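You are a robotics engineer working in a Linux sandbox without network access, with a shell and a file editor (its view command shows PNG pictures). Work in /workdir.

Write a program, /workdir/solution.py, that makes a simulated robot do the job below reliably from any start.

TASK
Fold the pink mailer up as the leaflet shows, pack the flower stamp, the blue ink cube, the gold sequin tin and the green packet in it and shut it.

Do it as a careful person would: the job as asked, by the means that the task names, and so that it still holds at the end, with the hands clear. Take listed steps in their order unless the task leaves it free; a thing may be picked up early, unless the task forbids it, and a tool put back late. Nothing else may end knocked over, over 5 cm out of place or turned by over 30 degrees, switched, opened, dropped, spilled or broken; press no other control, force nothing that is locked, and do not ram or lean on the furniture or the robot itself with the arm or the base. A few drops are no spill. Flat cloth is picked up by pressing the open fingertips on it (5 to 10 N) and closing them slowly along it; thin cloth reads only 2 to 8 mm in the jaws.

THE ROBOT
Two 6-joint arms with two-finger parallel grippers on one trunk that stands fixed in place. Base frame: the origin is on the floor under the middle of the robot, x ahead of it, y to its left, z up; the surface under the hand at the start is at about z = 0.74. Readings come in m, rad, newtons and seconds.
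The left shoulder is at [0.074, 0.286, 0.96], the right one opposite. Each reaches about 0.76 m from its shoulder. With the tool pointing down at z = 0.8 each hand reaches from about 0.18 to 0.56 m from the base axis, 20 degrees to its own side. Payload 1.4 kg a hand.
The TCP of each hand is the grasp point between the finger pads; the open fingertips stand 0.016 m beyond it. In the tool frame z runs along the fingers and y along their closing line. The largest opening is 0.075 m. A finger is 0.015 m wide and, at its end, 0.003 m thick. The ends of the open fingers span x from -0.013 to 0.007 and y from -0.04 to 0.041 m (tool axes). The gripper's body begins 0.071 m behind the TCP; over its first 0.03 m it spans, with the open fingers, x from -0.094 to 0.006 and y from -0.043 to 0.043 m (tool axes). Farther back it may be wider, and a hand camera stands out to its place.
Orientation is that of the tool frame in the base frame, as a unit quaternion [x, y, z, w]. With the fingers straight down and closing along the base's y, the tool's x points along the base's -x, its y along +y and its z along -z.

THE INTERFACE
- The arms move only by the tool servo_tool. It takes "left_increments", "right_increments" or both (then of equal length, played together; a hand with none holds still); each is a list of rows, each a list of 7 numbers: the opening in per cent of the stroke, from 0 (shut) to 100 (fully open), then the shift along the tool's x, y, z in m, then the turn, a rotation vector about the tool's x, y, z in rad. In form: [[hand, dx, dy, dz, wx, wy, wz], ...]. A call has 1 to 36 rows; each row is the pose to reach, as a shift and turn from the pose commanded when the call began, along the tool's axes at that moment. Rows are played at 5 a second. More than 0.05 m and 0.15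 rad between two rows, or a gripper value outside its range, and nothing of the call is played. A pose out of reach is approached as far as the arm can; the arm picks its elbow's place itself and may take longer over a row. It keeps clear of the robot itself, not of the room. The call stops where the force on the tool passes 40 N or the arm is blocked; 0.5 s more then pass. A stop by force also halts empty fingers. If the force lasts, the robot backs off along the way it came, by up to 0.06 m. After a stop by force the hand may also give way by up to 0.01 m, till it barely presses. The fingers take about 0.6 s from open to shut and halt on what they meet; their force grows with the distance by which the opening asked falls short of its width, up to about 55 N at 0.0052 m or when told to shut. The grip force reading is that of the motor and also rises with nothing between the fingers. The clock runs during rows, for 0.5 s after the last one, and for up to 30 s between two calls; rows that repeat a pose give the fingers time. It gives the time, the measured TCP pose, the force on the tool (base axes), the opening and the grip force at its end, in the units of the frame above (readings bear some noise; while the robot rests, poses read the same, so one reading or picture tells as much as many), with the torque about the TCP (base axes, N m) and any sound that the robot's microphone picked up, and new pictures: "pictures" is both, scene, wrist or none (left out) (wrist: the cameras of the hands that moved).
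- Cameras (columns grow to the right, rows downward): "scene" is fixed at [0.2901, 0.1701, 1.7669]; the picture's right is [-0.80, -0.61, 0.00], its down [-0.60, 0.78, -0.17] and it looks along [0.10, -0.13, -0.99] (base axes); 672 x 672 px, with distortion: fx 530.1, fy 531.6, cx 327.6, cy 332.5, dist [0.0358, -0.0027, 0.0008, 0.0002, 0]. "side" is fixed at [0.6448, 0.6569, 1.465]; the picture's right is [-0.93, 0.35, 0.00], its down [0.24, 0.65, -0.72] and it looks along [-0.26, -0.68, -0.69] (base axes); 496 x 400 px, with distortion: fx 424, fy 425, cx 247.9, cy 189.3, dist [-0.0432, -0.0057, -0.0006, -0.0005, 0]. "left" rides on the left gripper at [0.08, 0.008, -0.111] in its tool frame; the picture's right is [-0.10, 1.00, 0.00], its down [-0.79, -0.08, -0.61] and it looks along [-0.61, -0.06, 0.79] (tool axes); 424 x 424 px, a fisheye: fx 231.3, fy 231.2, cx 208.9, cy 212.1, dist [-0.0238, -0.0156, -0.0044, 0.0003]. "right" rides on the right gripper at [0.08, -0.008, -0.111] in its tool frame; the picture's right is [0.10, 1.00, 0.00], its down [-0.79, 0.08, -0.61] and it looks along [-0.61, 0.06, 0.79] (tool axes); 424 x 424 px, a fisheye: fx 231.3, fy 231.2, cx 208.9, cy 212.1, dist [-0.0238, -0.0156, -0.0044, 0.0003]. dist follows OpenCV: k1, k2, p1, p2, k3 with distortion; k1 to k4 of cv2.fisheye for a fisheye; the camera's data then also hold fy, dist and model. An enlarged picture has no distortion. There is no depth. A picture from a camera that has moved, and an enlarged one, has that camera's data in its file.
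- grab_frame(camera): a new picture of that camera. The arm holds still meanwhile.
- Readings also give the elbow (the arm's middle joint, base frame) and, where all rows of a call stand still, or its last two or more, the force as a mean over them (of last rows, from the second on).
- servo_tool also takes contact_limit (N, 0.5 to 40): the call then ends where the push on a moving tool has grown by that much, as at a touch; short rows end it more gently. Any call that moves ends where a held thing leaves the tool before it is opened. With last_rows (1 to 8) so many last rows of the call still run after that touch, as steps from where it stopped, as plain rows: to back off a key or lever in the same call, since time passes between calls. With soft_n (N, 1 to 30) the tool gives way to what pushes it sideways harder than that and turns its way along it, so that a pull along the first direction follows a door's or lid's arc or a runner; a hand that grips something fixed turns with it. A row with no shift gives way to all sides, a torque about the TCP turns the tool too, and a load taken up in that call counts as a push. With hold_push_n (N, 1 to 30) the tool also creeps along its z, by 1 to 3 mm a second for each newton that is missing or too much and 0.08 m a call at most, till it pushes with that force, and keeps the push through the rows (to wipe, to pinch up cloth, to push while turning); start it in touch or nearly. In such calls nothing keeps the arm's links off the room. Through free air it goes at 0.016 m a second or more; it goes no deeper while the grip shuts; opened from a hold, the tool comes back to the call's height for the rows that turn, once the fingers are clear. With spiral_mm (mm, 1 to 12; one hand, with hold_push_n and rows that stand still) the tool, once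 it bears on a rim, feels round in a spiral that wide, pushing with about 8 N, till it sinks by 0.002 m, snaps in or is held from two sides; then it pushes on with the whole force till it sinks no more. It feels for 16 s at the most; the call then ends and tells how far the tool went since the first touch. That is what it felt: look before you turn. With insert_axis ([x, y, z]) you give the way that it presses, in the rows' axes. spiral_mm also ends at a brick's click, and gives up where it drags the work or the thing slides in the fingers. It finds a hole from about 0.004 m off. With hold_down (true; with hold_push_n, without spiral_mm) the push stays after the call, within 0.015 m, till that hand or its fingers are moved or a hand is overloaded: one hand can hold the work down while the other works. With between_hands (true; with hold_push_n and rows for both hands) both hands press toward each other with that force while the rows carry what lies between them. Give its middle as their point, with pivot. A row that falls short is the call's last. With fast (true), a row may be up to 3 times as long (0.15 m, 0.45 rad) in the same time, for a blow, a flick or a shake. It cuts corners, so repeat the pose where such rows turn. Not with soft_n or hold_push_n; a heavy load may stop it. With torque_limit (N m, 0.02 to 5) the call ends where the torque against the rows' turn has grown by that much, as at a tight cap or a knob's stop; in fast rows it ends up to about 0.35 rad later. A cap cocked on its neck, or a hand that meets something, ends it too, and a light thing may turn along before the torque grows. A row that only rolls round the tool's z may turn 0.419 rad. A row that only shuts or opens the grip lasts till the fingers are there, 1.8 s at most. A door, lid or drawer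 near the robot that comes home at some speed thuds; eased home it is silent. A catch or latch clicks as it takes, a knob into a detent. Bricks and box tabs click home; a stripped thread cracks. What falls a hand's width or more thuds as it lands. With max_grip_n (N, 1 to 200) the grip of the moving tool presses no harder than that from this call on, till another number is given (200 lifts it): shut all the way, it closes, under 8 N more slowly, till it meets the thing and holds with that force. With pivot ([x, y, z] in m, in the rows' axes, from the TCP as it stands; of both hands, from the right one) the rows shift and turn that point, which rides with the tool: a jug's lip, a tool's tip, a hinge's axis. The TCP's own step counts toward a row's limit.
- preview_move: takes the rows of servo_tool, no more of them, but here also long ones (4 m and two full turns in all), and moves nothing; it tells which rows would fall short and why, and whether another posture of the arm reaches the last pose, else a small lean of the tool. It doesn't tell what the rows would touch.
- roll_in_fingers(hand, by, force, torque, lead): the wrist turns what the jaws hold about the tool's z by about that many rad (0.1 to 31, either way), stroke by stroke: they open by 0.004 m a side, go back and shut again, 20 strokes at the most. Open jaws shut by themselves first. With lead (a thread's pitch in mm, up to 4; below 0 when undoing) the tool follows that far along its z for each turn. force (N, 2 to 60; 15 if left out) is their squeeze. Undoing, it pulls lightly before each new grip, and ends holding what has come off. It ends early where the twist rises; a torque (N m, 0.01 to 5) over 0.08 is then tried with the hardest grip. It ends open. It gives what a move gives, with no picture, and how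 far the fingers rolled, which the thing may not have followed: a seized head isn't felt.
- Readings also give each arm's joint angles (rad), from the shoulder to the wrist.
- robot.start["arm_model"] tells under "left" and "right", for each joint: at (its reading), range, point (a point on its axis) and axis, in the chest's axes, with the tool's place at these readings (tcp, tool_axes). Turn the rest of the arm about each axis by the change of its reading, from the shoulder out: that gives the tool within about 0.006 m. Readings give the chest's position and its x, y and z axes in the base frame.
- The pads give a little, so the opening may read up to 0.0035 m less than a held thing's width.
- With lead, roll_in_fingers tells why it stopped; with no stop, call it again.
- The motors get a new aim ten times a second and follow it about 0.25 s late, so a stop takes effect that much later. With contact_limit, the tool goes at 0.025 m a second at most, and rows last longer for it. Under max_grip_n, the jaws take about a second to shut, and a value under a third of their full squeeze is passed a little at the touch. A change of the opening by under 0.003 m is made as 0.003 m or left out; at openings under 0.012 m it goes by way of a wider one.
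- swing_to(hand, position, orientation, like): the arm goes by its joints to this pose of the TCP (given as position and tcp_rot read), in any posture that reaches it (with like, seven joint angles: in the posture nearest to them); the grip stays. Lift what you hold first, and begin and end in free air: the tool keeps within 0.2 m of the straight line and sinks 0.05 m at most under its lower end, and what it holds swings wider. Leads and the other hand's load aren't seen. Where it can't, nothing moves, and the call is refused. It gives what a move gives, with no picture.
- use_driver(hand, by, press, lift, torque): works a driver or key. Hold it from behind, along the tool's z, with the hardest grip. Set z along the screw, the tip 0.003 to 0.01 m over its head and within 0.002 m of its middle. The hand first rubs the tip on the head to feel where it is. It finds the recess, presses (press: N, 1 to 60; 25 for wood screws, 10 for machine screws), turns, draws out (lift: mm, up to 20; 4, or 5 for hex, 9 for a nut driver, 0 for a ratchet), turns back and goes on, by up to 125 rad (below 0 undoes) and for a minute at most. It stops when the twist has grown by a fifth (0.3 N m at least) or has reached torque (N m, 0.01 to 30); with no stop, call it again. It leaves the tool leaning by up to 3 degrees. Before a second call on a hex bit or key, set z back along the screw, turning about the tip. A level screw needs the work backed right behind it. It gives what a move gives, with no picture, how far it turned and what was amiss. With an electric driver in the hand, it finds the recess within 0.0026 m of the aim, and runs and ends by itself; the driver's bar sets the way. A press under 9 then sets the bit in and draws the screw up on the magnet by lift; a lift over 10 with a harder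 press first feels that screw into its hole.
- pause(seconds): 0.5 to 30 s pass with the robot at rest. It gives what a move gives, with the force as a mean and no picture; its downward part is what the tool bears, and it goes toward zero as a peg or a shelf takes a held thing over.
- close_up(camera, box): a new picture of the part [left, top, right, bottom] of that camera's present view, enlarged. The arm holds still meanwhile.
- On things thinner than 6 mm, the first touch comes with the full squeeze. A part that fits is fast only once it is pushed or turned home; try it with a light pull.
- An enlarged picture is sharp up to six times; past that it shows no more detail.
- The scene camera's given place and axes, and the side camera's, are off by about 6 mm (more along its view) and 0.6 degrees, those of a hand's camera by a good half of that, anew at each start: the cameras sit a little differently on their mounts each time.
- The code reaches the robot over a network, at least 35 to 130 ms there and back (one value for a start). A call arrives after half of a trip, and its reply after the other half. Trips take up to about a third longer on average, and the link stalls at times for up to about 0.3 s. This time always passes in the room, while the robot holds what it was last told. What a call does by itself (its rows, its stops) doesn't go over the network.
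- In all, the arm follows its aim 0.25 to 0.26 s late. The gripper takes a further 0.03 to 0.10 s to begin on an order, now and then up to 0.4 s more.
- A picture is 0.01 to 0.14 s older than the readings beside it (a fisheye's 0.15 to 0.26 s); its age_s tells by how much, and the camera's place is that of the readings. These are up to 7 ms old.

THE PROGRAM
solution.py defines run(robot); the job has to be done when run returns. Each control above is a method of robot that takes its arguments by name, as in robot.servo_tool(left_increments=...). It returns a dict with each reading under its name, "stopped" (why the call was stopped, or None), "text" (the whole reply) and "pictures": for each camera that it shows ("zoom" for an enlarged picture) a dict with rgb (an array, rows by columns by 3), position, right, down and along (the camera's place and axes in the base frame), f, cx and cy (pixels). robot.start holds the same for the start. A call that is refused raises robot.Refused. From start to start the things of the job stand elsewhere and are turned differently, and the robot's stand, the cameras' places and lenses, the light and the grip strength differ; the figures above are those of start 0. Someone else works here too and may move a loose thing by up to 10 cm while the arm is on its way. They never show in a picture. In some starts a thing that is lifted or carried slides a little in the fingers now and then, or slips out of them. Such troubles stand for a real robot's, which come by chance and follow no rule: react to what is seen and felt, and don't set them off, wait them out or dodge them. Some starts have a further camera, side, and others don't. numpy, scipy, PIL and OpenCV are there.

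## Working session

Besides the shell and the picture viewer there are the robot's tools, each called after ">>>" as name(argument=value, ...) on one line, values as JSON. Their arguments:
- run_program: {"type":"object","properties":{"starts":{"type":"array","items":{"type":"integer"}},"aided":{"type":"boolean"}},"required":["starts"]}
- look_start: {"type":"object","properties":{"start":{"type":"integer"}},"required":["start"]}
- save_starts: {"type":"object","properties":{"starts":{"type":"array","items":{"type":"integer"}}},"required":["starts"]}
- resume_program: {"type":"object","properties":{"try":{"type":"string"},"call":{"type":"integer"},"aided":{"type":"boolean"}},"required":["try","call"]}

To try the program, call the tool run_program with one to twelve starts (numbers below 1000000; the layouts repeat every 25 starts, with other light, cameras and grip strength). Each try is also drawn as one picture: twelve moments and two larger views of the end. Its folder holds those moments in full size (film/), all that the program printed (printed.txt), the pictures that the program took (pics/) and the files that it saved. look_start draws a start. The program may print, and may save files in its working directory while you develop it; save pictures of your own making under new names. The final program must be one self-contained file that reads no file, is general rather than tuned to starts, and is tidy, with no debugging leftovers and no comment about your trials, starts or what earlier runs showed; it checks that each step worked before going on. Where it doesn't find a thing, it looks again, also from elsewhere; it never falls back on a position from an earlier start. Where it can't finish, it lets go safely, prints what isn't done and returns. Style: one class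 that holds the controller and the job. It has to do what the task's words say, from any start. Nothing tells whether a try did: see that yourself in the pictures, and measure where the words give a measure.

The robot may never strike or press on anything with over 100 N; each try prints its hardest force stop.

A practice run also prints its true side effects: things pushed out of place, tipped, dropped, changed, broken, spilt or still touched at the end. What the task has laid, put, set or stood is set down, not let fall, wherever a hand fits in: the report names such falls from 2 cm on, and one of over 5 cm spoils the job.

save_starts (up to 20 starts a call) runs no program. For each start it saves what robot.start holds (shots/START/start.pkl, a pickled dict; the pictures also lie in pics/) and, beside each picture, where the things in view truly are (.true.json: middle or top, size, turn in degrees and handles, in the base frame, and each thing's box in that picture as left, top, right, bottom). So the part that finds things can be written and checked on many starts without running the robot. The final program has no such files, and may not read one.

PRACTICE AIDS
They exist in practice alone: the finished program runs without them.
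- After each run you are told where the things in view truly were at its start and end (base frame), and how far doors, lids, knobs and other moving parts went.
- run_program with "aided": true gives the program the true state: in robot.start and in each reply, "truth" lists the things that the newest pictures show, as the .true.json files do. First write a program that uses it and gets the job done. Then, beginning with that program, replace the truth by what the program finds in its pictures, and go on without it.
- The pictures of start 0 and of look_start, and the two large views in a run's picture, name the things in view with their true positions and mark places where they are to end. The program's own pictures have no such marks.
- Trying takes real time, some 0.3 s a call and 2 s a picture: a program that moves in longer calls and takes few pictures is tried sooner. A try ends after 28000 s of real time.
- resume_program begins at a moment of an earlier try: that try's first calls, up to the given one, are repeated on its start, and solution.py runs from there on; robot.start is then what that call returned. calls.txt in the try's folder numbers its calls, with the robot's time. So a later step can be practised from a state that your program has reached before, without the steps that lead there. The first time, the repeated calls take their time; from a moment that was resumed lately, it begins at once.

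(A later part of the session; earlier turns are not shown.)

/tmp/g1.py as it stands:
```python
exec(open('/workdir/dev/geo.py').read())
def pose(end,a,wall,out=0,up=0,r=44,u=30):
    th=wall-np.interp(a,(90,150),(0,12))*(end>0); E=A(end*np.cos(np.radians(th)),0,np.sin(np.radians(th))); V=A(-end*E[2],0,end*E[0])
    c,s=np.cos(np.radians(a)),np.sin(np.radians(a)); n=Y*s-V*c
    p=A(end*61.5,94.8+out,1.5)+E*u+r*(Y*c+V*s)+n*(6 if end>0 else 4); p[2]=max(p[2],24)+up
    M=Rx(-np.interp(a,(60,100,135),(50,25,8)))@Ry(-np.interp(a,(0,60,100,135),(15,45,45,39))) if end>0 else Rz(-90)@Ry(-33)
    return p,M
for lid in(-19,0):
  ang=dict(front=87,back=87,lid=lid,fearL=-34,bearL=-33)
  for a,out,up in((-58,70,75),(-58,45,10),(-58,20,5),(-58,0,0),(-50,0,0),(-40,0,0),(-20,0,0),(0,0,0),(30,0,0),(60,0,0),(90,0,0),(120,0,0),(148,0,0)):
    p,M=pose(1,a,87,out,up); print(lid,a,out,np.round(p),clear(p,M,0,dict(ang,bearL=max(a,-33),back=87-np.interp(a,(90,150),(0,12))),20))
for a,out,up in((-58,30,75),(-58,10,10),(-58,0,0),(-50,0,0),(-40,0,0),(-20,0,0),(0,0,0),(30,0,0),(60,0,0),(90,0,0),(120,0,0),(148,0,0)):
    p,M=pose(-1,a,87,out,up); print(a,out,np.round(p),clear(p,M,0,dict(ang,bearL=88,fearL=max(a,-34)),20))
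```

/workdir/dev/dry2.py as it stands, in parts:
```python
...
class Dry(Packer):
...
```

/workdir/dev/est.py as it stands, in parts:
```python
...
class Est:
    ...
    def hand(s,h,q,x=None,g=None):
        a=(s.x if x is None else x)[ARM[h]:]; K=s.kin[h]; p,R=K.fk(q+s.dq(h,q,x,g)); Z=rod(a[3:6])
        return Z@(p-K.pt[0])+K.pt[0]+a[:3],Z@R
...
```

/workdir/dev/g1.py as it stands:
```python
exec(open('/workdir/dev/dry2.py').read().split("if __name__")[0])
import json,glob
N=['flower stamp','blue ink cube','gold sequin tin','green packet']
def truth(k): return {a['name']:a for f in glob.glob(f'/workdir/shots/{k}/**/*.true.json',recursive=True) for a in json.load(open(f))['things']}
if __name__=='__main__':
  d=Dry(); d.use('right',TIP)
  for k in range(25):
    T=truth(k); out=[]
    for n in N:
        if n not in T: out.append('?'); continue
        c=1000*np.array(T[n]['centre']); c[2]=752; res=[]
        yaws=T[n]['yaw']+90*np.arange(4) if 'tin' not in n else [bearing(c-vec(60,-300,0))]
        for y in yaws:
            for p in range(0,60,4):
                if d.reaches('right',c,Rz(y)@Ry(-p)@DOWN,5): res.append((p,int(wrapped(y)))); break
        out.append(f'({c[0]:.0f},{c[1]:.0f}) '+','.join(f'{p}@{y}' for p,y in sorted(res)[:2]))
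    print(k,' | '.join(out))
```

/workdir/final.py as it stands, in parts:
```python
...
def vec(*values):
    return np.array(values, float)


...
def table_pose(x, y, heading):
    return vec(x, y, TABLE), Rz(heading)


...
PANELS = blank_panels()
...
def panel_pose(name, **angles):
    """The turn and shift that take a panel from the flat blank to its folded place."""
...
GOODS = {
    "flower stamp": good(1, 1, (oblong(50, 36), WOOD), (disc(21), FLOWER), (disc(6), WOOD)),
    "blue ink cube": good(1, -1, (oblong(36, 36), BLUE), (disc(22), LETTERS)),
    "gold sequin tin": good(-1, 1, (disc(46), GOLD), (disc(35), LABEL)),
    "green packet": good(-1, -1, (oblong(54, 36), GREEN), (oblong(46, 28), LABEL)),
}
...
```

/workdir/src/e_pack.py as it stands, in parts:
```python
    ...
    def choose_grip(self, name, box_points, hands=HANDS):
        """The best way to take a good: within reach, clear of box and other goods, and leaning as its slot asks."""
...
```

```bash
cd /workdir && cat src/f_shut.py; cat dev/harness.py; cat build.sh
```

```text
    # ------------------------------------------------------------ the lid

    def stand_on_side(self, hand):
        """Holds the box down clear of its wing: one fingertip on a side wall's top, the other against its outside."""
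        turn, gap = Rx(-70), 16.0
        seat = vec(0, 90, 66) + turn @ Y * gap / 2
        self.use(hand, TIP)
        self.go(hand, at(seat + vec(0, 40, 35), turn, gap), at(seat + vec(0, 16, 8)))
        self.go(hand, at(seat + 8 * Z), step=5)
        self.lean(hand, seat, 17, -Z - 0.15 * Y)

    def lid_grip(self, lid, gap=None, away=0.0, radius=104.0):
        turn = Ry(-max(lid, -10)) @ Rz(-90) @ Ry(-55)
        return at(on_panel("lid", vec(124.7 + radius, 42, 1.5), back=90, lid=lid) + away * turn[:, 2], turn, gap)

    def hold_lid(self, hand):
        lid = self.angle("lid")
        self.use(hand, TIP)
        self.go(hand, self.lid_grip(lid, 60, 100, 134), self.lid_grip(lid, 60, 60, 112), self.lid_grip(lid))
        self.pinch(hand, [at(gap=20)], 40, 0.8, 6)

    def fold_wing(self, hand):
        """Pushes a wing in and far round while the other hand holds the lid."""
        holder, lid = OTHER[hand], 6.0

        def behind(angle, force=0.0, out=0.0):
            turn, shift = panel_pose("left_wing", back=90, lid=lid, left_wing=angle)
            return at(turn @ vec(198.7, 127.4, -2.5) + shift + out * Y,
                      Ry(-lid - np.interp(angle, (60, 150), (0, 22))) @ Rz(-90) @ Ry(-55), 0, force * turn[:, 2])

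        if self.angle("lid") < -8:
            self.bring_near()
            self.stand_on_side(hand)
            self.hold_lid(holder)
            self.go(holder, *(self.lid_grip(angle) for angle in (0, 12, 22, 12, lid)))
            self.withdraw(hand, 65)
        else:
            self.hold_lid(holder)
            self.go(holder, self.lid_grip(lid))
        self.use(hand, TIP)
        self.go(hand, behind(-25, out=70), behind(-25))
        self.go(hand, *(behind(a, 1) for a in sweep(-10, 90, 15)), *(behind(a, 1.5) for a in sweep(102, 160, 12)), step=15, dwell=1)
        self.wait(5)
        self.go(hand, *(behind(a) for a in sweep(143, 75, 17)), behind(75, out=70))
        self.go(holder, self.lid_grip(0))
        self.release(holder, 100)
        self.rest(*HANDS)
        self.assume_angles({"lid": -2, f"{hand}_wing": 89})
        self.look(lid=(-24, 16), **{f"{hand}_wing": (0, 104)})
        if self.angle(f"{hand}_wing") < 75:
            raise RuntimeError(f"the {hand} wing is not in")

    def bend_tuck(self):
        """Bends the tuck flap over by its corner."""
        def grip(tuck, gap=None, away=0.0, lid=None):
            lid = np.interp(tuck, (0, 60), (0, -10)) if lid is None else lid
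            turn = Ry(-lid - tuck) @ Rz(-90) @ Ry(-52)
            return at(on_panel("tuck", vec(275.8, 52, 1.5), back=90.5, lid=lid, tuck=tuck) + away * turn[:, 2], turn, gap)

        tuck, lid = self.angle("tuck"), self.angle("lid")
        self.use("left", TIP)
        self.go("left", grip(tuck, 50, 90, lid), grip(tuck, 50, 0, lid))
        self.pinch("left", [at(gap=20)], 40, 0.8, 6)
        self.go("left", *map(grip, sweep(tuck, 96, 10)), dwell=1)
        self.go("left", *map(grip, sweep(86, 44, 11)))
        self.go("left", grip(44, 20), dwell=2, grip=200)
        self.go("left", grip(44, 20, 70))
        self.assume_angles({"lid": -6, "tuck": 44})

    def close_lid(self):
        """Steers the tuck flap over with one finger, pinches it in across the lid's edge and presses the lid down."""
        lid_rest, tuck_rest = self.angle("lid"), self.angle("tuck")
        ajar = np.clip(lid_rest, 34, 52)

        def on_tuck(lid, tuck, radius, above=0.0):
            return on_panel("tuck", vec(243.8 + radius, -5, -above), back=90.5, lid=lid, tuck=tuck)

        def on_lid(lid, above=0.0):
            return on_panel("lid", vec(208.8, -5, -above), back=90.5, lid=lid)

        def span(near, far, push):
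            across = far - near
            return at((near + far) / 2, Ry(-bearing(across[::2])) @ Rz(-90) @ Ry(-35), np.linalg.norm(across), push)

        def resistance(lid, tuck):
            """The force at the finger that the two creases take."""
            square = crease_torque(tuck, tuck_rest) / 42
            along = (crease_torque(lid, lid_rest) - square * (42 + 119 * np.cos(np.radians(tuck)))) / (119 * np.sin(np.radians(tuck)))
            return Ry(-90 - lid - tuck) @ vec(along, 0, square)

        def steering(lid, tuck, above=0.0, share=0.8):
            slope = np.interp(min(lid, 34) + tuck, (40, 75, 100, 132), (0, -14, -14, 2)) + max(0.0, lid - 34)
            near = on_tuck(lid, tuck, 42, above)
            return span(near, near + Ry(-slope) @ X * np.interp(tuck, (65, 98), (75, 62)), share * resistance(lid, tuck))

        def pinching(lid, push=NONE):
            return span(on_tuck(lid, 126, 33), on_lid(lid), 1.2 * Ry(-90 - lid) @ Z + push)

        def pressing(lid, force, above=0.0):
            return span(on_lid(lid, above) - Ry(-8) @ X * 66, on_lid(lid, above), -force * Z)

        self.use("left", HEEL)
        self.go("left", steering(lid_rest, tuck_rest, 32, 0), steering(lid_rest, tuck_rest, 4, 0))
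        stops = [(lid_rest, tuck_rest), (max(lid_rest, 20), tuck_rest + 5), (ajar - 1, max(tuck_rest + 10, 64)), (ajar + 1, 82), (ajar, 98)]
        for a, b in zip(stops, stops[1:]):
            self.go("left", *(steering(*angles) for angles in np.linspace(a, b, 5)[1:]), step=10)
            self.check_way("left")
        self.go("left", span(on_tuck(ajar, 103, 41), on_lid(ajar), 0.6 * resistance(ajar, 100)), step=4, dwell=1)
        self.go("left", pinching(ajar + 2, X - Z), step=4, dwell=2)
        for lids in np.array_split(sweep(ajar + 6, 70, 4), 2):
            self.check_way("left", 22)
            self.go("left", *map(pinching, lids), step=6)
        self.go("left", pinching(70), pressing(72, 1), step=6, swing=3.5, dwell=1)
        for lid in (80, 86, 90, 92, 94, 96, 98):
            self.check_way("left")
            self.go("left", pressing(lid, 2), step=5, dwell=1)
            if self.borne("left") > 10:
                break
        self.withdraw("right", 40)
        self.rest("right")
        self.wait(8)
        self.go("left", pressing(88, 0), pressing(82, 0), pressing(82, 0, 70), step=10)
        self.rest("left")

    def shut(self):
        if self.angle("lid") > 85:
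            return
        self.stand_on_side("right")
        self.look(lid=(-24, 60))
        if self.angle("tuck") < 30:
            self.bend_tuck()
            self.look(lid=(-24, 20), tuck=(12, 60))
        if self.angle("tuck") < 30:
            raise RuntimeError("the tuck flap does not stay bent")
        self.close_lid()
        self.assume_angles({"lid": 91, "tuck": 89})
        self.look(lid=(-24, 92), tuck=(36, 92))
        if self.angle("lid") < 85:
            raise RuntimeError("the lid does not stay shut")

    # ------------------------------------------------------------- the job

    def steps(self):
        """Each step, and the hinges that trouble with it may leave anywhere between two angles."""
        def ears(hand):
            return {"back": (56, 100), f"{hand}_front_ear": (-48, 100), f"{hand}_back_ear": (-48, 100)}

        def wall(hand):
            return {f"{hand}_outer": (0, 92), f"{hand}_top": (0, 92), f"{hand}_inner": (0, 92)}

        def wing(hand):
            return {"lid": (-28, 20), f"{hand}_wing": (-24, 104)}

        return [("finding the blank", {}, self.survey),
                ("fetching far goods", {}, self.fetch_far_goods),
                ("laying the blank out", {}, self.lay_out),
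                ("the back wall", {"back": (0, 100), "lid": (-28, 4), "front": (0, 48), "left_wing": (-8, 48)}, self.fold_back),
                ("the front wall", {"front": (0, 100)}, self.fold_front),
                *((f"the {hand} ears", ears(hand), self.fold_ears, hand) for hand in ("left", "right")),
                *((f"the {hand} wall", wall(hand), self.fold_side, hand) for hand in ("right", "left")),
                ("bringing the box near", {}, self.bring_near),
                *((f"packing the {name}", {}, self.pack, name) for name in GOODS),
                *((f"the {hand} wing", wing(hand), self.fold_wing, hand) for hand in ("right", "left")),
                ("shutting the lid", {"lid": (-24, 92), "tuck": (0, 92)}, self.shut)]

    def attempt(self, title, loose, step, *arguments):
        """Does a step; after trouble it lets go, looks again and tries anew."""
        for number in range(4):
            try:
                if number and self.places:
                    self.look(**loose)
                step(*arguments)
                return True
            except RuntimeError as trouble:
                print(f"Trouble with {title}: {trouble}.")
                self.let_go()
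        return False

    def run(self):
        steps = self.steps()
        for number, step in enumerate(steps):
            if not self.attempt(*step):
                print("Not done: " + ", ".join(title for title, *_ in steps[number:]) + ".")
                return
        print("The mailer is folded, packed and shut.")


def run(robot):
    Packer(robot).run()

# ======================= dev harness
import pickle, os, time, traceback, sys
CFG=dict(resume=None,stop=None,cheat=False,retry=True,trace=False,dump=True)
np.set_printoptions(precision=1, suppress=True, linewidth=170)
TRUE={'front':'front wall','back':'back wall','lid':'lid','tuck':'tuck flap'}
for _h in HANDS: TRUE.update({f'{_h}_front_ear':f'{_h} front ear',f'{_h}_back_ear':f'{_h} back ear',f'{_h}_outer':f'{_h} outer wall',f'{_h}_top':f'{_h} wall top',f'{_h}_inner':f'{_h} inner wall',f'{_h}_wing':f'{_h} lid wing'})
def short(n): return ''.join(w[0] for w in n.split('_')).upper() if '_' in n else n
class Done(BaseException): pass
class Dev(Packer):
    def __init__(s,robot):
        s.n=0; s.truth={}; s.shots=[]; s.nlook=0
        if CFG['resume']:
            run_,k=CFG['resume']; s.__dict__.update(pickle.load(open(f'/workdir/runs/{run_}/state_{k}.pkl','rb'))); s.robot=robot; s.shots=[]
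            s.reading.update(robot.start); s.__dict__.setdefault('goods',{}); s.__dict__.setdefault('set_in',set()); [g.__dict__.setdefault('shape',GOODS[n].upright) for n,g in s.goods.items()]; s.locked=set(s.__dict__.get('locked',[])); s.locked|={'front','back'} if s.locked else set(); s.index=CFG.get('index',s.index)
        else: Packer.__init__(s,robot); s.index=0
        s.note(robot.start); s.log=open('log.txt','w',buffering=1); s.t0=time.time()
    def say(s,*a,loud=False):
        print(*a,file=s.log)
        if loud: print(*a)
    def note(s,r):
        for t in r.get('truth') or []: s.truth[t['name']]=dict(t,n=s.n)
    def call(s,name,**kw):
        if CFG['trace'] and name=='servo_tool' and s.index in CFG['trace']: kw['pictures']='both'
        try: r=Packer.call(s,name,**kw)
        finally: s.n+=1
        s.note(r)
        if r.get('stopped'): s.say('   STOP',s.n,r['stopped'][:120])
        if CFG.get('text') and name=='servo_tool': s.say('   TEXT',r['text'][:400].replace('\n',' | '))
        if r.get('heard'): s.say('   heard',s.n,r['heard'])
        return r
    def travel(s,ways,**kw):
        try: Packer.travel(s,ways,**kw)
        finally:
            f=sys._getframe(1)
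            while f.f_code.co_name in('go','together','go_round'): f=f.f_back
            o,B=s.box_pose()
            for h in ways:
                p,R=s.spot(h); a,Ra=s.aim(h)
                s.say(f'#{s.n} t={s.reading["t"]} {f.f_code.co_name} {h[0]} tip={(p-o)@B} err={(p-a)@B} rot={np.degrees(np.linalg.norm(rotvec(R@Ra.T))):.1f} F={np.array(s.reading[h+"_contact_force"])@B} gap={s.gap(h):.1f} q={np.round(np.degrees(s.read_joints(h))).astype(int)}')
            if CFG['trace'] and s.index in CFG['trace']: s.say('      true',' '.join(f'{short(n)}={a:.0f}' for n,a in s.true_angles(1).items() if abs(a)>2),s.true_box())
    def true_angles(s,age=4):
        return {n:s.truth['pink mailer '+k]['now'] for n,k in TRUE.items() if s.truth.get('pink mailer '+k,{'n':-99})['n']>s.n-age}
    def true_box(s):
        m=s.truth.get('pink mailer'); return None if not m else vec(1000*m['centre'][0],1000*m['centre'][1],wrapped(m['yaw']+90),m['tilt'])
    def picture(s,*a,**k):
        p=Packer.picture(s,*a,**k); s.shots=s.shots[-2:]+[p]; return p
    def fit(s,pictures,reaches):
        r=Packer.fit(s,pictures,reaches); s.share=r[2]; return r
    def look(s,**loose):
        before=s.state.copy(),s.covariance.copy(); t0=time.time(); s.share=-1
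        try: Packer.look(s,**loose)
        finally:
            t=s.true_angles(); tb=s.true_box()
            s.say(f'  look{s.nlook} #{s.n} share={s.share:.2f} box={s.box_place()}',f'd={s.box_place()-tb[:3]} tilt={tb[3]}' if tb is not None else '',
                ' '.join(f'{short(n)}={s.angle(n):.0f}'+(f'/{t[n]:.0f}' if n in t else '') for n in HINGES if n in loose or abs(s.angle(n)-t.get(n,s.angle(n)))>5),loud=CFG.get('loud',True))
            s.say('     all',' '.join(f'{short(n)}={s.angle(n):.0f}'+(f'/{t[n]:.0f}' if n in t else '') for n in HINGES if abs(s.angle(n))>2 or abs(t.get(n,0))>2),f'{time.time()-t0:.1f}s')
            if CFG['dump']:
                pickle.dump(dict(before=before,after=s.state.copy(),loose=loose,true=t,box=tb,chains=s.chains,step=s.index,pics=[{k:v for k,v in p.items() if k not in('colour','light','pink')} for p in s.shots]),open(f'look_{s.nlook:02d}.pkl','wb'))
            s.nlook+=1
            if CFG['cheat']: s.assume_angles(t,1)
    def see(s,name,view,shapes,middles):
        t0=time.time(); r=Packer.see(s,name,view,shapes,middles); t=s.truth.get(name)
        if r:
            g=s.goods[name]; d='' if not t else f"d={g.place[:2]-1000*np.array(t['centre'][:2])} dyaw={(g.yaw-t['yaw']+45)%90-45:.0f} foot={t['foot_top_z'][0]} tilt={t['tilt']} age={s.n-t['n']}"
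            s.say(f'   see {name} #{s.n} {view["camera"]} {g.share:.2f} {g.place} {g.yaw} h={g.shape.height:.0f}',d,f'{time.time()-t0:.1f}s')
        else: s.say(f'   see {name} #{s.n} {view["camera"]} none ({len(middles)})',t and (t['centre'],t['tilt'],s.n-t['n']))
        return r
    def let_go(s):
        s.say(traceback.format_exc()[-700:])
        if not CFG['retry']: raise Done
        Packer.let_go(s)
    def run(s):
        steps=s.steps()
        try:
            while s.index<len(steps):
                d={k:v for k,v in s.__dict__.items() if k not in('robot','log','shots')}; d['reading']={k:v for k,v in s.reading.items() if k not in('pictures','truth')}
                pickle.dump(d,open(f'state_{s.index}.pkl','wb'))
                s.say(f'== {s.index} {steps[s.index][0]} @{s.n} t={s.reading["t"]} real={time.time()-s.t0:.0f}',loud=True)
                if s.index==CFG['stop']: break
                if not s.attempt(*steps[s.index]): print('GAVE UP'); break
                if s.index==0: s.say('  ',{k:v.tolist() for k,v in s.places.items()},s.box_place(),s.true_box(),loud=True)
                s.index+=1
        except Done: pass
def run(robot): Dev(robot).run()
#!/bin/bash
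# build.sh            -> final program
# build.sh dev CFG    -> with harness
cd /workdir; cat src/a_base.py src/a_goods.py src/b_control.py src/c_vision.py src/d_fold.py src/e_pack.py src/f_shut.py > final.py
cp final.py solution.py
if [ "$1" = dev ]; then cat dev/harness.py >> solution.py; echo "CFG.update($2)" >> solution.py; fi
python3 -m py_compile solution.py
```

```bash
cd /workdir && cat > dev/g10.py <<'E'
exec(open('/workdir/dev/g1.py').read().split("if __name__=='__main__':\n  d=")[0])
import time
for k in range(25):
    T=truth(k); d=Dry(); out=[]; t0=time.time()
    d.goods={n:SimpleNamespace(place=vec(*(1000*np.array(T[n]['centre'][:2])),749),yaw=T[n]['yaw'],shape=GOODS[n].upright) for n in N}
    origin,axes=table_pose(405,float(sys.argv[1]),8)
    poses = {name: panel_pose(name, back=90, lid=-25) for name in ("lid", "tuck", "left_wing", "right_wing")}
    lid = np.vstack([(PANELS[name].rim @ turn.T + shift) @ axes.T + origin for name, (turn, shift) in poses.items()])
    f=lambda g:'None' if g is None else f'{g.hand[0]} p{g.pitch:.0f} r{min(g.room,99):.0f}'
    for n in N:
        side = "left" if d.goods[n].place[1] > origin[1] + 100 else "right"
        g=d.choose_grip(n,lid,[side]); out.append(f'({d.goods[n].place[0]:.0f},{d.goods[n].place[1]:.0f}) '+f(g))
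        if g is None or g.room<0: out[-1]+=' => '+f(d.choose_grip(n,np.zeros((0,3))))
    print(k,' | '.join(out))
E
head -20 dev/dry2.py; python3 dev/g10.py 60
```

```text
import sys,pickle,collections
exec(open('/workdir/final.py').read())
np.set_printoptions(precision=1, suppress=True, linewidth=170)
class Fake:
    start=pickle.load(open('/workdir/shots/12/start.pkl','rb'))
class Dry(Packer):
    def __init__(s): Packer.__init__(s,Fake()); s.worst=collections.defaultdict(lambda:[0,999]); s.astray=set()
    def play(s,poses,options): pass
    def call(s,*a,**k): return {}
    def read_joints(s,h): return s.joints.get(h,Packer.read_joints(s,h))
    def check_grip(s,*a): pass
    def borne(s,h): return 0 if sys._getframe(1).f_code.co_name!='lean' else 50
    def lock_side(s,h): Packer.lock_side(s,h); return True
    def look(s,**loose):
        f=sys._getframe(1).f_code.co_name
        if f=='raise_wing' and loose: s.assume_angles({'left_wing':20})
        if f=='crease_front': s.assume_angles({'front':32})
        if f=='fold_ears' and loose: s.assume_angles({'back':70})
    def commands(s,hand,rows):
        f=sys._getframe(1)
0 (435,-310) r p40 r14 | (393,-250) r p40 r11 | (350,-189) r p16 r8 | (308,-130) r p16 r6
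1 (449,-343) r p40 r8 | (385,-309) r p40 r10 | (320,-274) r p16 r26 | (255,-239) r p16 r8
2 (366,-232) r p40 r29 | (430,-197) r p40 r23 | (495,-161) r p16 r27 | (559,-126) r p16 r17
3 (371,-163) r p40 r28 | (442,-176) r p40 r23 | (515,-190) r p16 r24 | (587,-203) r p16 r39
4 (313,-145) r p40 r10 | (385,-155) r p40 r23 | (458,-165) r p16 r19 | (531,-175) r p16 r39
5 (503,-335) r p40 r14 | (502,-262) r p40 r12 | (500,-188) r p16 r7 | (498,-115) r p40 r5
6 (378,-246) r p40 r11 | (433,-294) r p40 r9 | (488,-343) r p16 r12 | (543,-392) r p16 r39
7 (481,-457) r p40 r14 | (480,-384) r p40 r12 | (480,-310) r p16 r7 | (479,-237) r p16 r7
8 (613,-247) r p40 r8 | (545,-220) r p40 r8 | (476,-193) r p16 r18 | (408,-166) r p16 r30
9 (409,-306) r p40 r29 | (469,-265) r p40 r23 | (531,-223) r p16 r23 | (591,-183) r p16 r38
10 (561,-329) r p40 r14 | (563,-256) r p40 r12 | (564,-182) r p16 r7 | (566,-109) r p16 r2
11 (663,39) None => l p44 r10 | (641,-31) r p40 r9 | (620,-102) r p28 r8 | (598,-171) r p20 r6
12 (395,-292) r p40 r29 | (467,-305) r p40 r23 | (540,-319) r p16 r26 | (611,-332) r p16 r38
13 (475,-234) r p40 r8 | (402,-231) r p40 r9 | (328,-229) r p16 r30 | (255,-226) r p4 r18
14 (564,-272) r p40 r9 | (493,-255) r p40 r10 | (421,-237) r p16 r31 | (350,-220) r p16 r30
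15 (652,-231) r p40 r8 | (581,-245) r p40 r8 | (508,-259) r p16 r32 | (436,-273) r p16 r30
16 (539,-148) r p40 r14 | (570,-82) r p40 r4 | (602,-15) r p36 r7 | (633,51) r p48 r-31 => l p32 r7
17 (643,-295) r p40 r9 | (571,-289) r p40 r8 | (497,-283) r p16 r32 | (424,-277) r p16 r30
18 (485,-135) r p40 r11 | (526,-195) r p40 r9 | (568,-256) r p16 r11 | (609,-316) r p20 r36
19 (436,-150) r p40 r11 | (480,-209) r p40 r11 | (525,-268) r p16 r11 | (569,-326) r p16 r38
20 (416,-323) r p40 r14 | (376,-262) r p40 r12 | (335,-201) r p16 r9 | (294,-140) r p16 r7
21 (259,-343) r p8 r14 | (280,-273) r p36 r26 | (302,-202) r p16 r11 | (323,-132) r p16 r38
22 (436,-400) r p40 r13 | (451,-329) r p40 r11 | (466,-256) r p16 r11 | (481,-185) r p16 r7
23 (494,-229) r p40 r9 | (422,-239) r p40 r8 | (348,-249) r p16 r32 | (276,-259) r p12 r26
24 (379,-304) r p40 r28 | (437,-261) r p40 r23 | (497,-217) r p16 r18 | (555,-173) r p16 r38
```

```bash
cd /workdir && ./build.sh dev "loud=False"
```

```text
(no output)
```

>>> run_program(starts=[7,11,16,9,15,17,18,19,20,21,22,23], aided=true)

```text
start 7: the program ran to its end; ended at 792 s after 501 calls; force stops 0; side effects: none; picture: runs/102_start7/film.png
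truly, at the start (base frame, m): pink mailer middle [0.342, 0.081, 0.741], turned -82.0 degrees; flower stamp middle [0.481, -0.457, 0.757], turned 6.0 degrees; pink mailer inside top [0.345, 0.082, 0.743], turned -82.0 degrees; blue ink cube middle [0.48, -0.384, 0.757], turned -8.0 degrees; gold sequin tin middle [0.48, -0.31, 0.757], turned 0.0 degrees; green packet middle [0.479, -0.237, 0.757], turned 4.0 degrees; pink mailer front wall middle [0.25, 0.068, 0.741], turned to 0.0 degrees (shut 90.0, open 0.0); pink mailer right front ear middle [0.269, -0.053, 0.741], turned to -0.0 degrees (shut 90.0, open 0.0); pink mailer right outer wall middle [0.36, -0.047, 0.741], turned to 0.0 degrees (shut 90.0, open 0.0); pink mailer right wall top middle [0.365, -0.082, 0.741], turned to 0.0 degrees (shut 90.0, open 0.0); pink mailer left front ear middle [0.233, 0.189, 0.741], turned to -0.0 degrees (shut 90.0, open 0.0); pink mailer back wall middle [0.434, 0.095, 0.741], turned to -0.0 degrees (shut 90.0, open 0.0); pink mailer left outer wall middle [0.323, 0.21, 0.741], turned to 0.0 degrees (shut 90.0, open 0.0); pink mailer right inner wall middle [0.37, -0.116, 0.741], turned to 0.0 degrees (shut 90.0, open 0.0); pink mailer right back ear middle [0.45, -0.027, 0.741], turned to 0.0 degrees (shut 90.0, open 0.0); pink mailer left wall top middle [0.318, 0.244, 0.741], turned to 0.0 degrees (shut 90.0, open 0.0)
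truly, at the end (base frame, m): pink mailer middle [0.41, 0.067, 0.741], turned -84.0 degrees; flower stamp middle [0.44, 0.102, 0.751], turned 7.0 degrees; pink mailer inside top [0.414, 0.067, 0.743], turned -84.0 degrees; pink mailer right wall top middle [0.421, -0.028, 0.805], turned to 89.7 degrees (shut 90.0, open 0.0); pink mailer left wall top middle [0.4, 0.162, 0.804], turned to 92.4 degrees (shut 90.0, open 0.0); pink mailer right outer wall middle [0.421, -0.031, 0.773], turned to 89.6 degrees (shut 90.0, open 0.0); pink mailer left outer wall middle [0.4, 0.165, 0.773], turned to 89.6 degrees (shut 90.0, open 0.0); pink mailer right lid wing middle [0.421, -0.02, 0.779], turned to 89.1 degrees (shut 90.0, open 0.0); pink mailer right inner wall middle [0.42, -0.024, 0.774], turned to 89.6 degrees (shut 90.0, open 0.0); pink mailer left front ear middle [0.366, 0.158, 0.772], turned to 89.5 degrees (shut 90.0, open 0.0); pink mailer left inner wall middle [0.401, 0.158, 0.773], turned to 87.0 degrees (shut 90.0, open 0.0); pink mailer left lid wing middle [0.402, 0.153, 0.779], turned to 91.5 degrees (shut 90.0, open 0.0); pink mailer left back ear middle [0.434, 0.165, 0.771], turned to 89.6 degrees (shut 90.0, open 0.0); pink mailer right back ear middle [0.454, -0.024, 0.771], turned to 89.5 degrees (shut 90.0, open 0.0); pink mailer lid middle [0.411, 0.067, 0.802], turned to 91.5 degrees (shut 90.0, open 0.0); pink mailer tuck flap middle [0.352, 0.061, 0.772], turned to 88.1 degrees (shut 90.0, open 0.0)
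truly, parts that move: pink mailer front wall turns from 90 (shut) to 0 (open) degrees: 0 at the start, 0 to 156.9 on the way, 89.5 at the end; pink mailer right front ear turns from 90 (shut) to 0 (open) degrees: -0 at the start, -65.1 to 153.9 on the way, 89.5 at the end; pink mailer right outer wall turns from 90 (shut) to 0 (open) degrees: 0 at the start, -12.7 to 90.4 on the way, 89.6 at the end; pink mailer right wall top turns from 90 (shut) to 0 (open) degrees: 0 at the start, -0.4 to 98 on the way, 89.7 at the end; pink mailer left front ear turns from 90 (shut) to 0 (open) degrees: -0 at the start, -65.1 to 155.8 on the way, 89.5 at the end; pink mailer back wall turns from 90 (shut) to 0 (open) degrees: -0 at the start, -0.1 to 92.2 on the way, 91.1 at the end; pink mailer left outer wall turns from 90 (shut) to 0 (open) degrees: 0 at the start, 0 to 90.4 on the way, 89.6 at the end; pink mailer right inner wall turns from 90 (shut) to 0 (open) degrees: 0 at the start, 0 to 109.6 on the way, 89.6 at the end
== 0 finding the blank @0 t=0.0 real=0
   {'fold': [410.0, 120.0, 7.0], 'flat': [335.0, 110.0, 4.0], 'pack': [405.0, 60.0, 8.0]} [344.4  83.4   8.6] [342.  81.   8.   0.]
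== 1 fetching far goods @22 t=19.1 real=44
== 2 laying the blank out @24 t=22.5 real=55
== 3 the back wall @35 t=38.6 real=86
== 4 the front wall @97 t=138.4 real=303
== 5 the left ears @117 t=173.5 real=358
== 6 the right ears @138 t=222.3 real=461
== 7 the right wall @159 t=271.9 real=560
Trouble with the right wall: the right wall's tabs did not click.
== 8 the left wall @239 t=392.4 real=771
== 9 bringing the box near @276 t=450.5 real=841
== 10 packing the flower stamp @291 t=470.0 real=863
== 11 packing the blue ink cube @318 t=508.4 real=897
Trouble with packing the blue ink cube: the right hand does not hold the good.
== 12 packing the gold sequin tin @369 t=577.1 real=955
== 13 packing the green packet @396 t=614.1 real=990
== 14 the right wing @423 t=649.5 real=1021
== 15 the left wing @447 t=692.6 real=1076
== 16 shutting the lid @461 t=720.1 real=1115

start 11: the program ran to its end; ended at 795 s after 479 calls; force stops 0; side effects: none; picture: runs/102_start11/film.png
truly, at the start (base frame, m): pink mailer middle [0.331, 0.162, 0.741], turned -76.0 degrees; flower stamp middle [0.663, 0.039, 0.757], turned 169.0 degrees; pink mailer inside top [0.335, 0.163, 0.743], turned -76.0 degrees; blue ink cube middle [0.641, -0.031, 0.757], turned 155.0 degrees; gold sequin tin middle [0.62, -0.102, 0.757], turned 163.0 degrees; green packet middle [0.598, -0.171, 0.757], turned 167.0 degrees; pink mailer front wall middle [0.241, 0.139, 0.741], turned to 0.0 degrees (shut 90.0, open 0.0); pink mailer right outer wall middle [0.364, 0.036, 0.741], turned to 0.0 degrees (shut 90.0, open 0.0); pink mailer right front ear middle [0.273, 0.021, 0.741], turned to -0.0 degrees (shut 90.0, open 0.0); pink mailer back wall middle [0.421, 0.186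, 0.741], turned to -0.0 degrees (shut 90.0, open 0.0); pink mailer right wall top middle [0.372, 0.003, 0.741], turned to 0.0 degrees (shut 90.0, open 0.0); pink mailer left front ear middle [0.212, 0.258, 0.741], turned to -0.0 degrees (shut 90.0, open 0.0); pink mailer right back ear middle [0.45, 0.067, 0.741], turned to 0.0 degrees (shut 90.0, open 0.0); pink mailer left outer wall middle [0.299, 0.288, 0.741], turned to 0.0 degrees (shut 90.0, open 0.0); pink mailer right inner wall middle [0.381, -0.031, 0.741], turned to 0.0 degrees (shut 90.0, open 0.0); pink mailer left wall top middle [0.29, 0.322, 0.741], turned to 0.0 degrees (shut 90.0, open 0.0)
truly, at the end (base frame, m): pink mailer middle [0.41, 0.061, 0.741], turned -82.0 degrees; flower stamp middle [0.436, 0.1, 0.751], turned -172.0 degrees; pink mailer inside top [0.414, 0.061, 0.743], turned -82.0 degrees; blue ink cube middle [0.45, 0.03, 0.751], turned 96.0 degrees; gold sequin tin middle [0.378, 0.09, 0.751], turned 150.0 degrees; green packet middle [0.392, 0.022, 0.751], turned -173.0 degrees; pink mailer right wall top middle [0.422, -0.033, 0.805], turned to 90.3 degrees (shut 90.0, open 0.0); pink mailer left wall top middle [0.397, 0.155, 0.804], turned to 92.3 degrees (shut 90.0, open 0.0); pink mailer right outer wall middle [0.423, -0.037, 0.773], turned to 89.6 degrees (shut 90.0, open 0.0); pink mailer right front ear middle [0.388, -0.038, 0.772], turned to 89.5 degrees (shut 90.0, open 0.0); pink mailer right lid wing middle [0.422, -0.025, 0.779], turned to 89.9 degrees (shut 90.0, open 0.0); pink mailer right inner wall middle [0.422, -0.03, 0.773], turned to 89.1 degrees (shut 90.0, open 0.0); pink mailer left outer wall middle [0.397, 0.159, 0.773], turned to 89.6 degrees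 (shut 90.0, open 0.0); pink mailer left lid wing middle [0.399, 0.147, 0.779], turned to 90.1 degrees (shut 90.0, open 0.0); pink mailer left inner wall middle [0.398, 0.152, 0.773], turned to 87.0 degrees (shut 90.0, open 0.0); pink mailer left front ear middle [0.363, 0.151, 0.772], turned to 89.5 degrees (shut 90.0, open 0.0)
truly, parts that move: pink mailer front wall turns from 90 (shut) to 0 (open) degrees: 0 at the start, 0 to 156.1 on the way, 89.5 at the end; pink mailer right outer wall turns from 90 (shut) to 0 (open) degrees: 0 at the start, -17.4 to 90.4 on the way, 89.6 at the end; pink mailer right front ear turns from 90 (shut) to 0 (open) degrees: -0 at the start, -62.6 to 156 on the way, 89.5 at the end; pink mailer back wall turns from 90 (shut) to 0 (open) degrees: -0 at the start, -0.1 to 92.2 on the way, 89.3 at the end; pink mailer right wall top turns from 90 (shut) to 0 (open) degrees: 0 at the start, -0.3 to 98.5 on the way, 90.3 at the end; pink mailer left front ear turns from 90 (shut) to 0 (open) degrees: -0 at the start, -62.6 to 158.6 on the way, 89.5 at the end; pink mailer right back ear turns from 90 (shut) to 0 (open) degrees: 0 at the start, -68.9 to 145.9 on the way, 89.5 at the end; pink mailer left outer wall turns from 90 (shut) to 0 (open) degrees: 0 at the start, 0 to 90.4 on the way, 89.6 at the end
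== 0 finding the blank @0 t=0.0 real=0
   {'fold': [400.0, 190.0, 7.0], 'flat': [325.0, 110.0, 20.0], 'pack': [405.0, 60.0, 8.0]} [334.1 164.   14.3] [331. 162.  14.   0.]
== 1 fetching far goods @22 t=19.3 real=45
== 2 laying the blank out @56 t=88.7 real=152
== 3 the back wall @67 t=102.5 real=177
== 4 the front wall @128 t=206.1 real=408
== 5 the left ears @148 t=241.6 real=460
== 6 the right ears @169 t=290.6 real=561
== 7 the right wall @190 t=340.7 real=654
== 8 the left wall @235 t=408.8 real=764
== 9 bringing the box near @270 t=464.4 real=830
== 10 packing the flower stamp @285 t=485.6 real=852
== 11 packing the blue ink cube @319 t=537.8 real=909
== 12 packing the gold sequin tin @346 t=575.0 real=944
== 13 packing the green packet @373 t=612.4 real=979
== 14 the right wing @399 t=649.1 real=1011
== 15 the left wing @424 t=693.6 real=1068
== 16 shutting the lid @438 t=721.8 real=1106

start 16: the program ran to its end; ended at 951 s after 571 calls; force stops 0; side effects: none; picture: runs/102_start16/film.png
truly, at the start (base frame, m): pink mailer middle [0.311, 0.08, 0.741], turned -53.0 degrees; flower stamp middle [0.539, -0.148, 0.757], turned -19.0 degrees; pink mailer inside top [0.314, 0.082, 0.743], turned -53.0 degrees; blue ink cube middle [0.57, -0.082, 0.757], turned -33.0 degrees; gold sequin tin middle [0.602, -0.015, 0.757], turned -25.0 degrees; green packet middle [0.633, 0.051, 0.757], turned -21.0 degrees; pink mailer back wall middle [0.385, 0.135, 0.741], turned to -0.0 degrees (shut 90.0, open 0.0); pink mailer left outer wall middle [0.233, 0.184, 0.741], turned to 0.0 degrees (shut 90.0, open 0.0); pink mailer left back ear middle [0.311, 0.232, 0.741], turned to 0.0 degrees (shut 90.0, open 0.0); pink mailer right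 front ear middle [0.311, -0.073, 0.741], turned to -0.0 degrees (shut 90.0, open 0.0); pink mailer right inner wall middle [0.43, -0.08, 0.741], turned to 0.0 degrees (shut 90.0, open 0.0); pink mailer left wall top middle [0.212, 0.211, 0.741], turned to 0.0 degrees (shut 90.0, open 0.0); pink mailer right wall top middle [0.409, -0.052, 0.741], turned to 0.0 degrees (shut 90.0, open 0.0); pink mailer front wall middle [0.236, 0.024, 0.741], turned to 0.0 degrees (shut 90.0, open 0.0); pink mailer left front ear middle [0.164, 0.122, 0.741], turned to -0.0 degrees (shut 90.0, open 0.0); pink mailer right outer wall middle [0.389, -0.024, 0.741], turned to 0.0 degrees (shut 90.0, open 0.0)
truly, at the end (base frame, m): pink mailer middle [0.428, 0.077, 0.741], turned -84.0 degrees; flower stamp middle [0.454, 0.115, 0.751], turned 6.0 degrees; pink mailer inside top [0.432, 0.078, 0.743], turned -84.0 degrees; blue ink cube middle [0.472, 0.043, 0.751], turned 6.0 degrees; gold sequin tin middle [0.393, 0.107, 0.751], turned -98.0 degrees; green packet middle [0.411, 0.042, 0.751], turned 6.0 degrees; pink mailer left wall top middle [0.417, 0.172, 0.804], turned to 92.1 degrees (shut 90.0, open 0.0); pink mailer left outer wall middle [0.417, 0.175, 0.773], turned to 89.6 degrees (shut 90.0, open 0.0); pink mailer right wall top middle [0.438, -0.017, 0.805], turned to 89.2 degrees (shut 90.0, open 0.0); pink mailer left front ear middle [0.383, 0.168, 0.772], turned to 89.5 degrees (shut 90.0, open 0.0); pink mailer left lid wing middle [0.419, 0.164, 0.779], turned to 90.9 degrees (shut 90.0, open 0.0); pink mailer left inner wall middle [0.418, 0.168, 0.773], turned to 87.3 degrees (shut 90.0, open 0.0); pink mailer left back ear middle [0.451, 0.176, 0.771], turned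 to 89.6 degrees (shut 90.0, open 0.0); pink mailer right outer wall middle [0.439, -0.021, 0.773], turned to 89.6 degrees (shut 90.0, open 0.0); pink mailer right front ear middle [0.404, -0.021, 0.772], turned to 89.5 degrees (shut 90.0, open 0.0); pink mailer right lid wing middle [0.438, -0.009, 0.779], turned to 89.1 degrees (shut 90.0, open 0.0)
truly, parts that move: pink mailer back wall turns from 90 (shut) to 0 (open) degrees: -0 at the start, -0.1 to 92.2 on the way, 89.3 at the end; pink mailer left outer wall turns from 90 (shut) to 0 (open) degrees: 0 at the start, 0 to 90.4 on the way, 89.6 at the end; pink mailer left back ear turns from 90 (shut) to 0 (open) degrees: 0 at the start, -71.6 to 155 on the way, 89.6 at the end; pink mailer right front ear turns from 90 (shut) to 0 (open) degrees: -0 at the start, -65.6 to 154.2 on the way, 89.5 at the end; pink mailer right inner wall turns from 90 (shut) to 0 (open) degrees: 0 at the start, 0 to 109.6 on the way, 90.2 at the end; pink mailer left wall top turns from 90 (shut) to 0 (open) degrees: 0 at the start, 0 to 98.3 on the way, 92.1 at the end; pink mailer right wall top turns from 90 (shut) to 0 (open) degrees: 0 at the start, -0.3 to 99.3 on the way, 89.2 at the end; pink mailer front wall turns from 90 (shut) to 0 (open) degrees: 0 at the start, 0 to 157.1 on the way, 89.7 at the end
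== 0 finding the blank @0 t=0.0 real=0
   {'fold': [410.0, 180.0, 10.0], 'flat': [325.0, 180.0, 20.0], 'pack': [405.0, 60.0, 8.0]} [300.9  76.9  36.3] [311.  80.  37.   0.]
== 1 fetching far goods @22 t=19.5 real=47
Trouble with fetching far goods: the right hand does not hold the good.
== 2 laying the blank out @116 t=182.3 real=291
== 3 the back wall @127 t=197.6 real=321
== 4 the front wall @188 t=303.3 real=538
== 5 the left ears @208 t=339.0 real=589
== 6 the right ears @229 t=388.4 real=697
== 7 the right wall @250 t=438.2 real=771
== 8 the left wall @294 t=505.3 real=857
== 9 bringing the box near @332 t=565.0 real=933
== 10 packing the flower stamp @347 t=586.3 real=956
== 11 packing the blue ink cube @375 t=627.0 real=996
== 12 packing the gold sequin tin @419 t=696.0 real=1065
== 13 packing the green packet @446 t=737.1 real=1105
== 14 the right wing @491 t=806.4 real=1200
== 15 the left wing @515 t=850.1 real=1300
== 16 shutting the lid @529 t=878.0 real=1354

start 9: the program ran to its end; ended at 492 s after 284 calls; force stops 0; side effects: none; picture: runs/102_start9/film.png
truly, at the start (base frame, m): pink mailer middle [0.374, 0.173, 0.741], turned -92.0 degrees; flower stamp middle [0.409, -0.306, 0.757], turned -50.0 degrees; pink mailer inside top [0.378, 0.173, 0.743], turned -92.0 degrees; blue ink cube middle [0.469, -0.265, 0.757], turned -64.0 degrees; gold sequin tin middle [0.531, -0.223, 0.757], turned -56.0 degrees; green packet middle [0.591, -0.183, 0.757], turned -52.0 degrees; pink mailer right front ear middle [0.279, 0.054, 0.741], turned to -0.0 degrees (shut 90.0, open 0.0); pink mailer front wall middle [0.282, 0.176, 0.741], turned to 0.0 degrees (shut 90.0, open 0.0); pink mailer right outer wall middle [0.37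, 0.043, 0.741], turned to 0.0 degrees (shut 90.0, open 0.0); pink mailer right wall top middle [0.369, 0.008, 0.741], turned to 0.0 degrees (shut 90.0, open 0.0); pink mailer right inner wall middle [0.368, -0.026, 0.741], turned to 0.0 degrees (shut 90.0, open 0.0); pink mailer right back ear middle [0.462, 0.048, 0.741], turned to 0.0 degrees (shut 90.0, open 0.0); pink mailer left front ear middle [0.286, 0.298, 0.741], turned to -0.0 degrees (shut 90.0, open 0.0); pink mailer back wall middle [0.468, 0.17, 0.741], turned to -0.0 degrees (shut 90.0, open 0.0); pink mailer left outer wall middle [0.378, 0.303, 0.741], turned to 0.0 degrees (shut 90.0, open 0.0); swap goods board middle [0.5, -0.244, 0.744], turned -56.0 degrees
truly, at the end (base frame, m): pink mailer middle [0.397, 0.113, 0.741], turned -86.0 degrees; flower stamp middle [0.409, -0.306, 0.757], turned -50.0 degrees; pink mailer inside top [0.401, 0.113, 0.743], turned -86.0 degrees; blue ink cube middle [0.469, -0.265, 0.757], turned -64.0 degrees; gold sequin tin middle [0.531, -0.223, 0.757], turned -56.0 degrees; green packet middle [0.591, -0.183, 0.757], turned -52.0 degrees; pink mailer right inner wall middle [0.408, -0.034, 0.796], turned to 61.7 degrees (shut 90.0, open 0.0); pink mailer right wall top middle [0.409, -0.046, 0.766], turned to 35.7 degrees (shut 90.0, open 0.0); pink mailer left inner wall middle [0.384, 0.312, 0.743], turned to 0.0 degrees (shut 90.0, open 0.0); pink mailer left wall top middle [0.386, 0.278, 0.742], turned to 0.4 degrees (shut 90.0, open 0.0); pink mailer right lid wing middle [0.51, 0.01, 0.854], turned to -0.6 degrees (shut 90.0, open 0.0); pink mailer left lid wing middle [0.494, 0.231, 0.855], turned to 1.4 degrees (shut 90.0, open 0.0); pink mailer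 right outer wall middle [0.406, -0.015, 0.752], turned to 19.8 degrees (shut 90.0, open 0.0); pink mailer right front ear middle [0.37, 0.016, 0.772], turned to 89.5 degrees (shut 90.0, open 0.0); pink mailer right back ear middle [0.443, 0.019, 0.776], turned to 86.2 degrees (shut 90.0, open 0.0); pink mailer left front ear middle [0.357, 0.205, 0.772], turned to 91.8 degrees (shut 90.0, open 0.0)
truly, parts that move: pink mailer right front ear turns from 90 (shut) to 0 (open) degrees: -0 at the start, -62.9 to 153.4 on the way, 89.5 at the end; pink mailer front wall turns from 90 (shut) to 0 (open) degrees: 0 at the start, 0 to 156.2 on the way, 89.4 at the end; pink mailer right outer wall turns from 90 (shut) to 0 (open) degrees: 0 at the start, -14.2 to 90.4 on the way, 19.8 at the end; pink mailer right wall top turns from 90 (shut) to 0 (open) degrees: 0 at the start, -0.3 to 72.7 on the way, 35.7 at the end; pink mailer right inner wall turns from 90 (shut) to 0 (open) degrees: 0 at the start, 0 to 111 on the way, 61.7 at the end; pink mailer right back ear turns from 90 (shut) to 0 (open) degrees: 0 at the start, -66.1 to 147.9 on the way, 86.2 at the end; pink mailer left front ear turns from 90 (shut) to 0 (open) degrees: -0 at the start, -62.9 to 157.5 on the way, 91.8 at the end; pink mailer back wall turns from 90 (shut) to 0 (open) degrees: -0 at the start, -0.1 to 90.4 on the way, 81 at the end
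== 0 finding the blank @0 t=0.0 real=0
   {'fold': [410.0, 120.0, 7.0], 'flat': [365.0, 120.0, 8.0], 'pack': [405.0, 60.0, 8.0]} [363.  173.4  -1.3] [374. 173.  -2.   0.]
== 1 fetching far goods @22 t=19.2 real=37
== 2 laying the blank out @29 t=37.4 real=80
== 3 the back wall @40 t=53.4 real=112
== 4 the front wall @100 t=152.1 real=338
== 5 the left ears @120 t=186.9 real=392
== 6 the right ears @141 t=235.8 real=507
== 7 the right wall @162 t=285.4 real=608
Trouble with the right wall: the right wall's tabs did not click.
Trouble with the right wall: the right hand does not hold the card.
Trouble with the right wall: the right hand does not hold the card.
Trouble with the right wall: the right hand does not hold the card.
GAVE UP

start 15: the program ran to its end; ended at 724 s after 457 calls; force stops 0; side effects: none; picture: runs/102_start15/film.png
truly, at the start (base frame, m): pink mailer middle [0.353, 0.152, 0.741], turned -74.0 degrees; flower stamp middle [0.652, -0.231, 0.757], turned 107.0 degrees; pink mailer inside top [0.357, 0.153, 0.743], turned -74.0 degrees; blue ink cube middle [0.581, -0.245, 0.757], turned 93.0 degrees; gold sequin tin middle [0.508, -0.259, 0.757], turned 101.0 degrees; green packet middle [0.436, -0.273, 0.757], turned 105.0 degrees; pink mailer front wall middle [0.264, 0.127, 0.741], turned to 0.0 degrees (shut 90.0, open 0.0); pink mailer right front ear middle [0.298, 0.01, 0.741], turned to -0.0 degrees (shut 90.0, open 0.0); pink mailer right outer wall middle [0.388, 0.027, 0.741], turned to 0.0 degrees (shut 90.0, open 0.0); pink mailer right wall top middle [0.398, -0.007, 0.741], turned to 0.0 degrees (shut 90.0, open 0.0); pink mailer back wall middle [0.443, 0.177, 0.741], turned to -0.0 degrees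 (shut 90.0, open 0.0); pink mailer right back ear middle [0.475, 0.059, 0.741], turned to 0.0 degrees (shut 90.0, open 0.0); pink mailer left front ear middle [0.232, 0.245, 0.741], turned to -0.0 degrees (shut 90.0, open 0.0); pink mailer right inner wall middle [0.407, -0.04, 0.741], turned to 0.0 degrees (shut 90.0, open 0.0); pink mailer left outer wall middle [0.318, 0.277, 0.741], turned to 0.0 degrees (shut 90.0, open 0.0); pink mailer left wall top middle [0.309, 0.311, 0.741], turned to 0.0 degrees (shut 90.0, open 0.0)
truly, at the end (base frame, m): pink mailer middle [0.418, 0.073, 0.741], turned -84.0 degrees; flower stamp middle [0.448, 0.112, 0.751], turned 98.0 degrees; pink mailer inside top [0.422, 0.073, 0.743], turned -84.0 degrees; blue ink cube middle [0.456, 0.042, 0.751], turned 97.0 degrees; gold sequin tin middle [0.386, 0.103, 0.751], turned 108.0 degrees; green packet middle [0.39, 0.034, 0.751], turned 97.0 degrees; pink mailer left wall top middle [0.408, 0.167, 0.804], turned to 92.3 degrees (shut 90.0, open 0.0); pink mailer left outer wall middle [0.407, 0.171, 0.773], turned to 89.6 degrees (shut 90.0, open 0.0); pink mailer right wall top middle [0.429, -0.022, 0.805], turned to 80.7 degrees (shut 90.0, open 0.0); pink mailer left front ear middle [0.374, 0.163, 0.772], turned to 89.5 degrees (shut 90.0, open 0.0); pink mailer left lid wing middle [0.409, 0.159, 0.779], turned to 90.8 degrees (shut 90.0, open 0.0); pink mailer left inner wall middle [0.408, 0.164, 0.773], turned to 87.0 degrees (shut 90.0, open 0.0); pink mailer left back ear middle [0.441, 0.171, 0.771], turned to 89.6 degrees (shut 90.0, open 0.0); pink mailer right outer wall middle [0.429, -0.025, 0.773], turned to 89.6 degrees (shut 90.0, open 0.0); pink mailer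 right front ear middle [0.395, -0.026, 0.772], turned to 89.5 degrees (shut 90.0, open 0.0); pink mailer right lid wing middle [0.429, -0.014, 0.779], turned to 89.1 degrees (shut 90.0, open 0.0)
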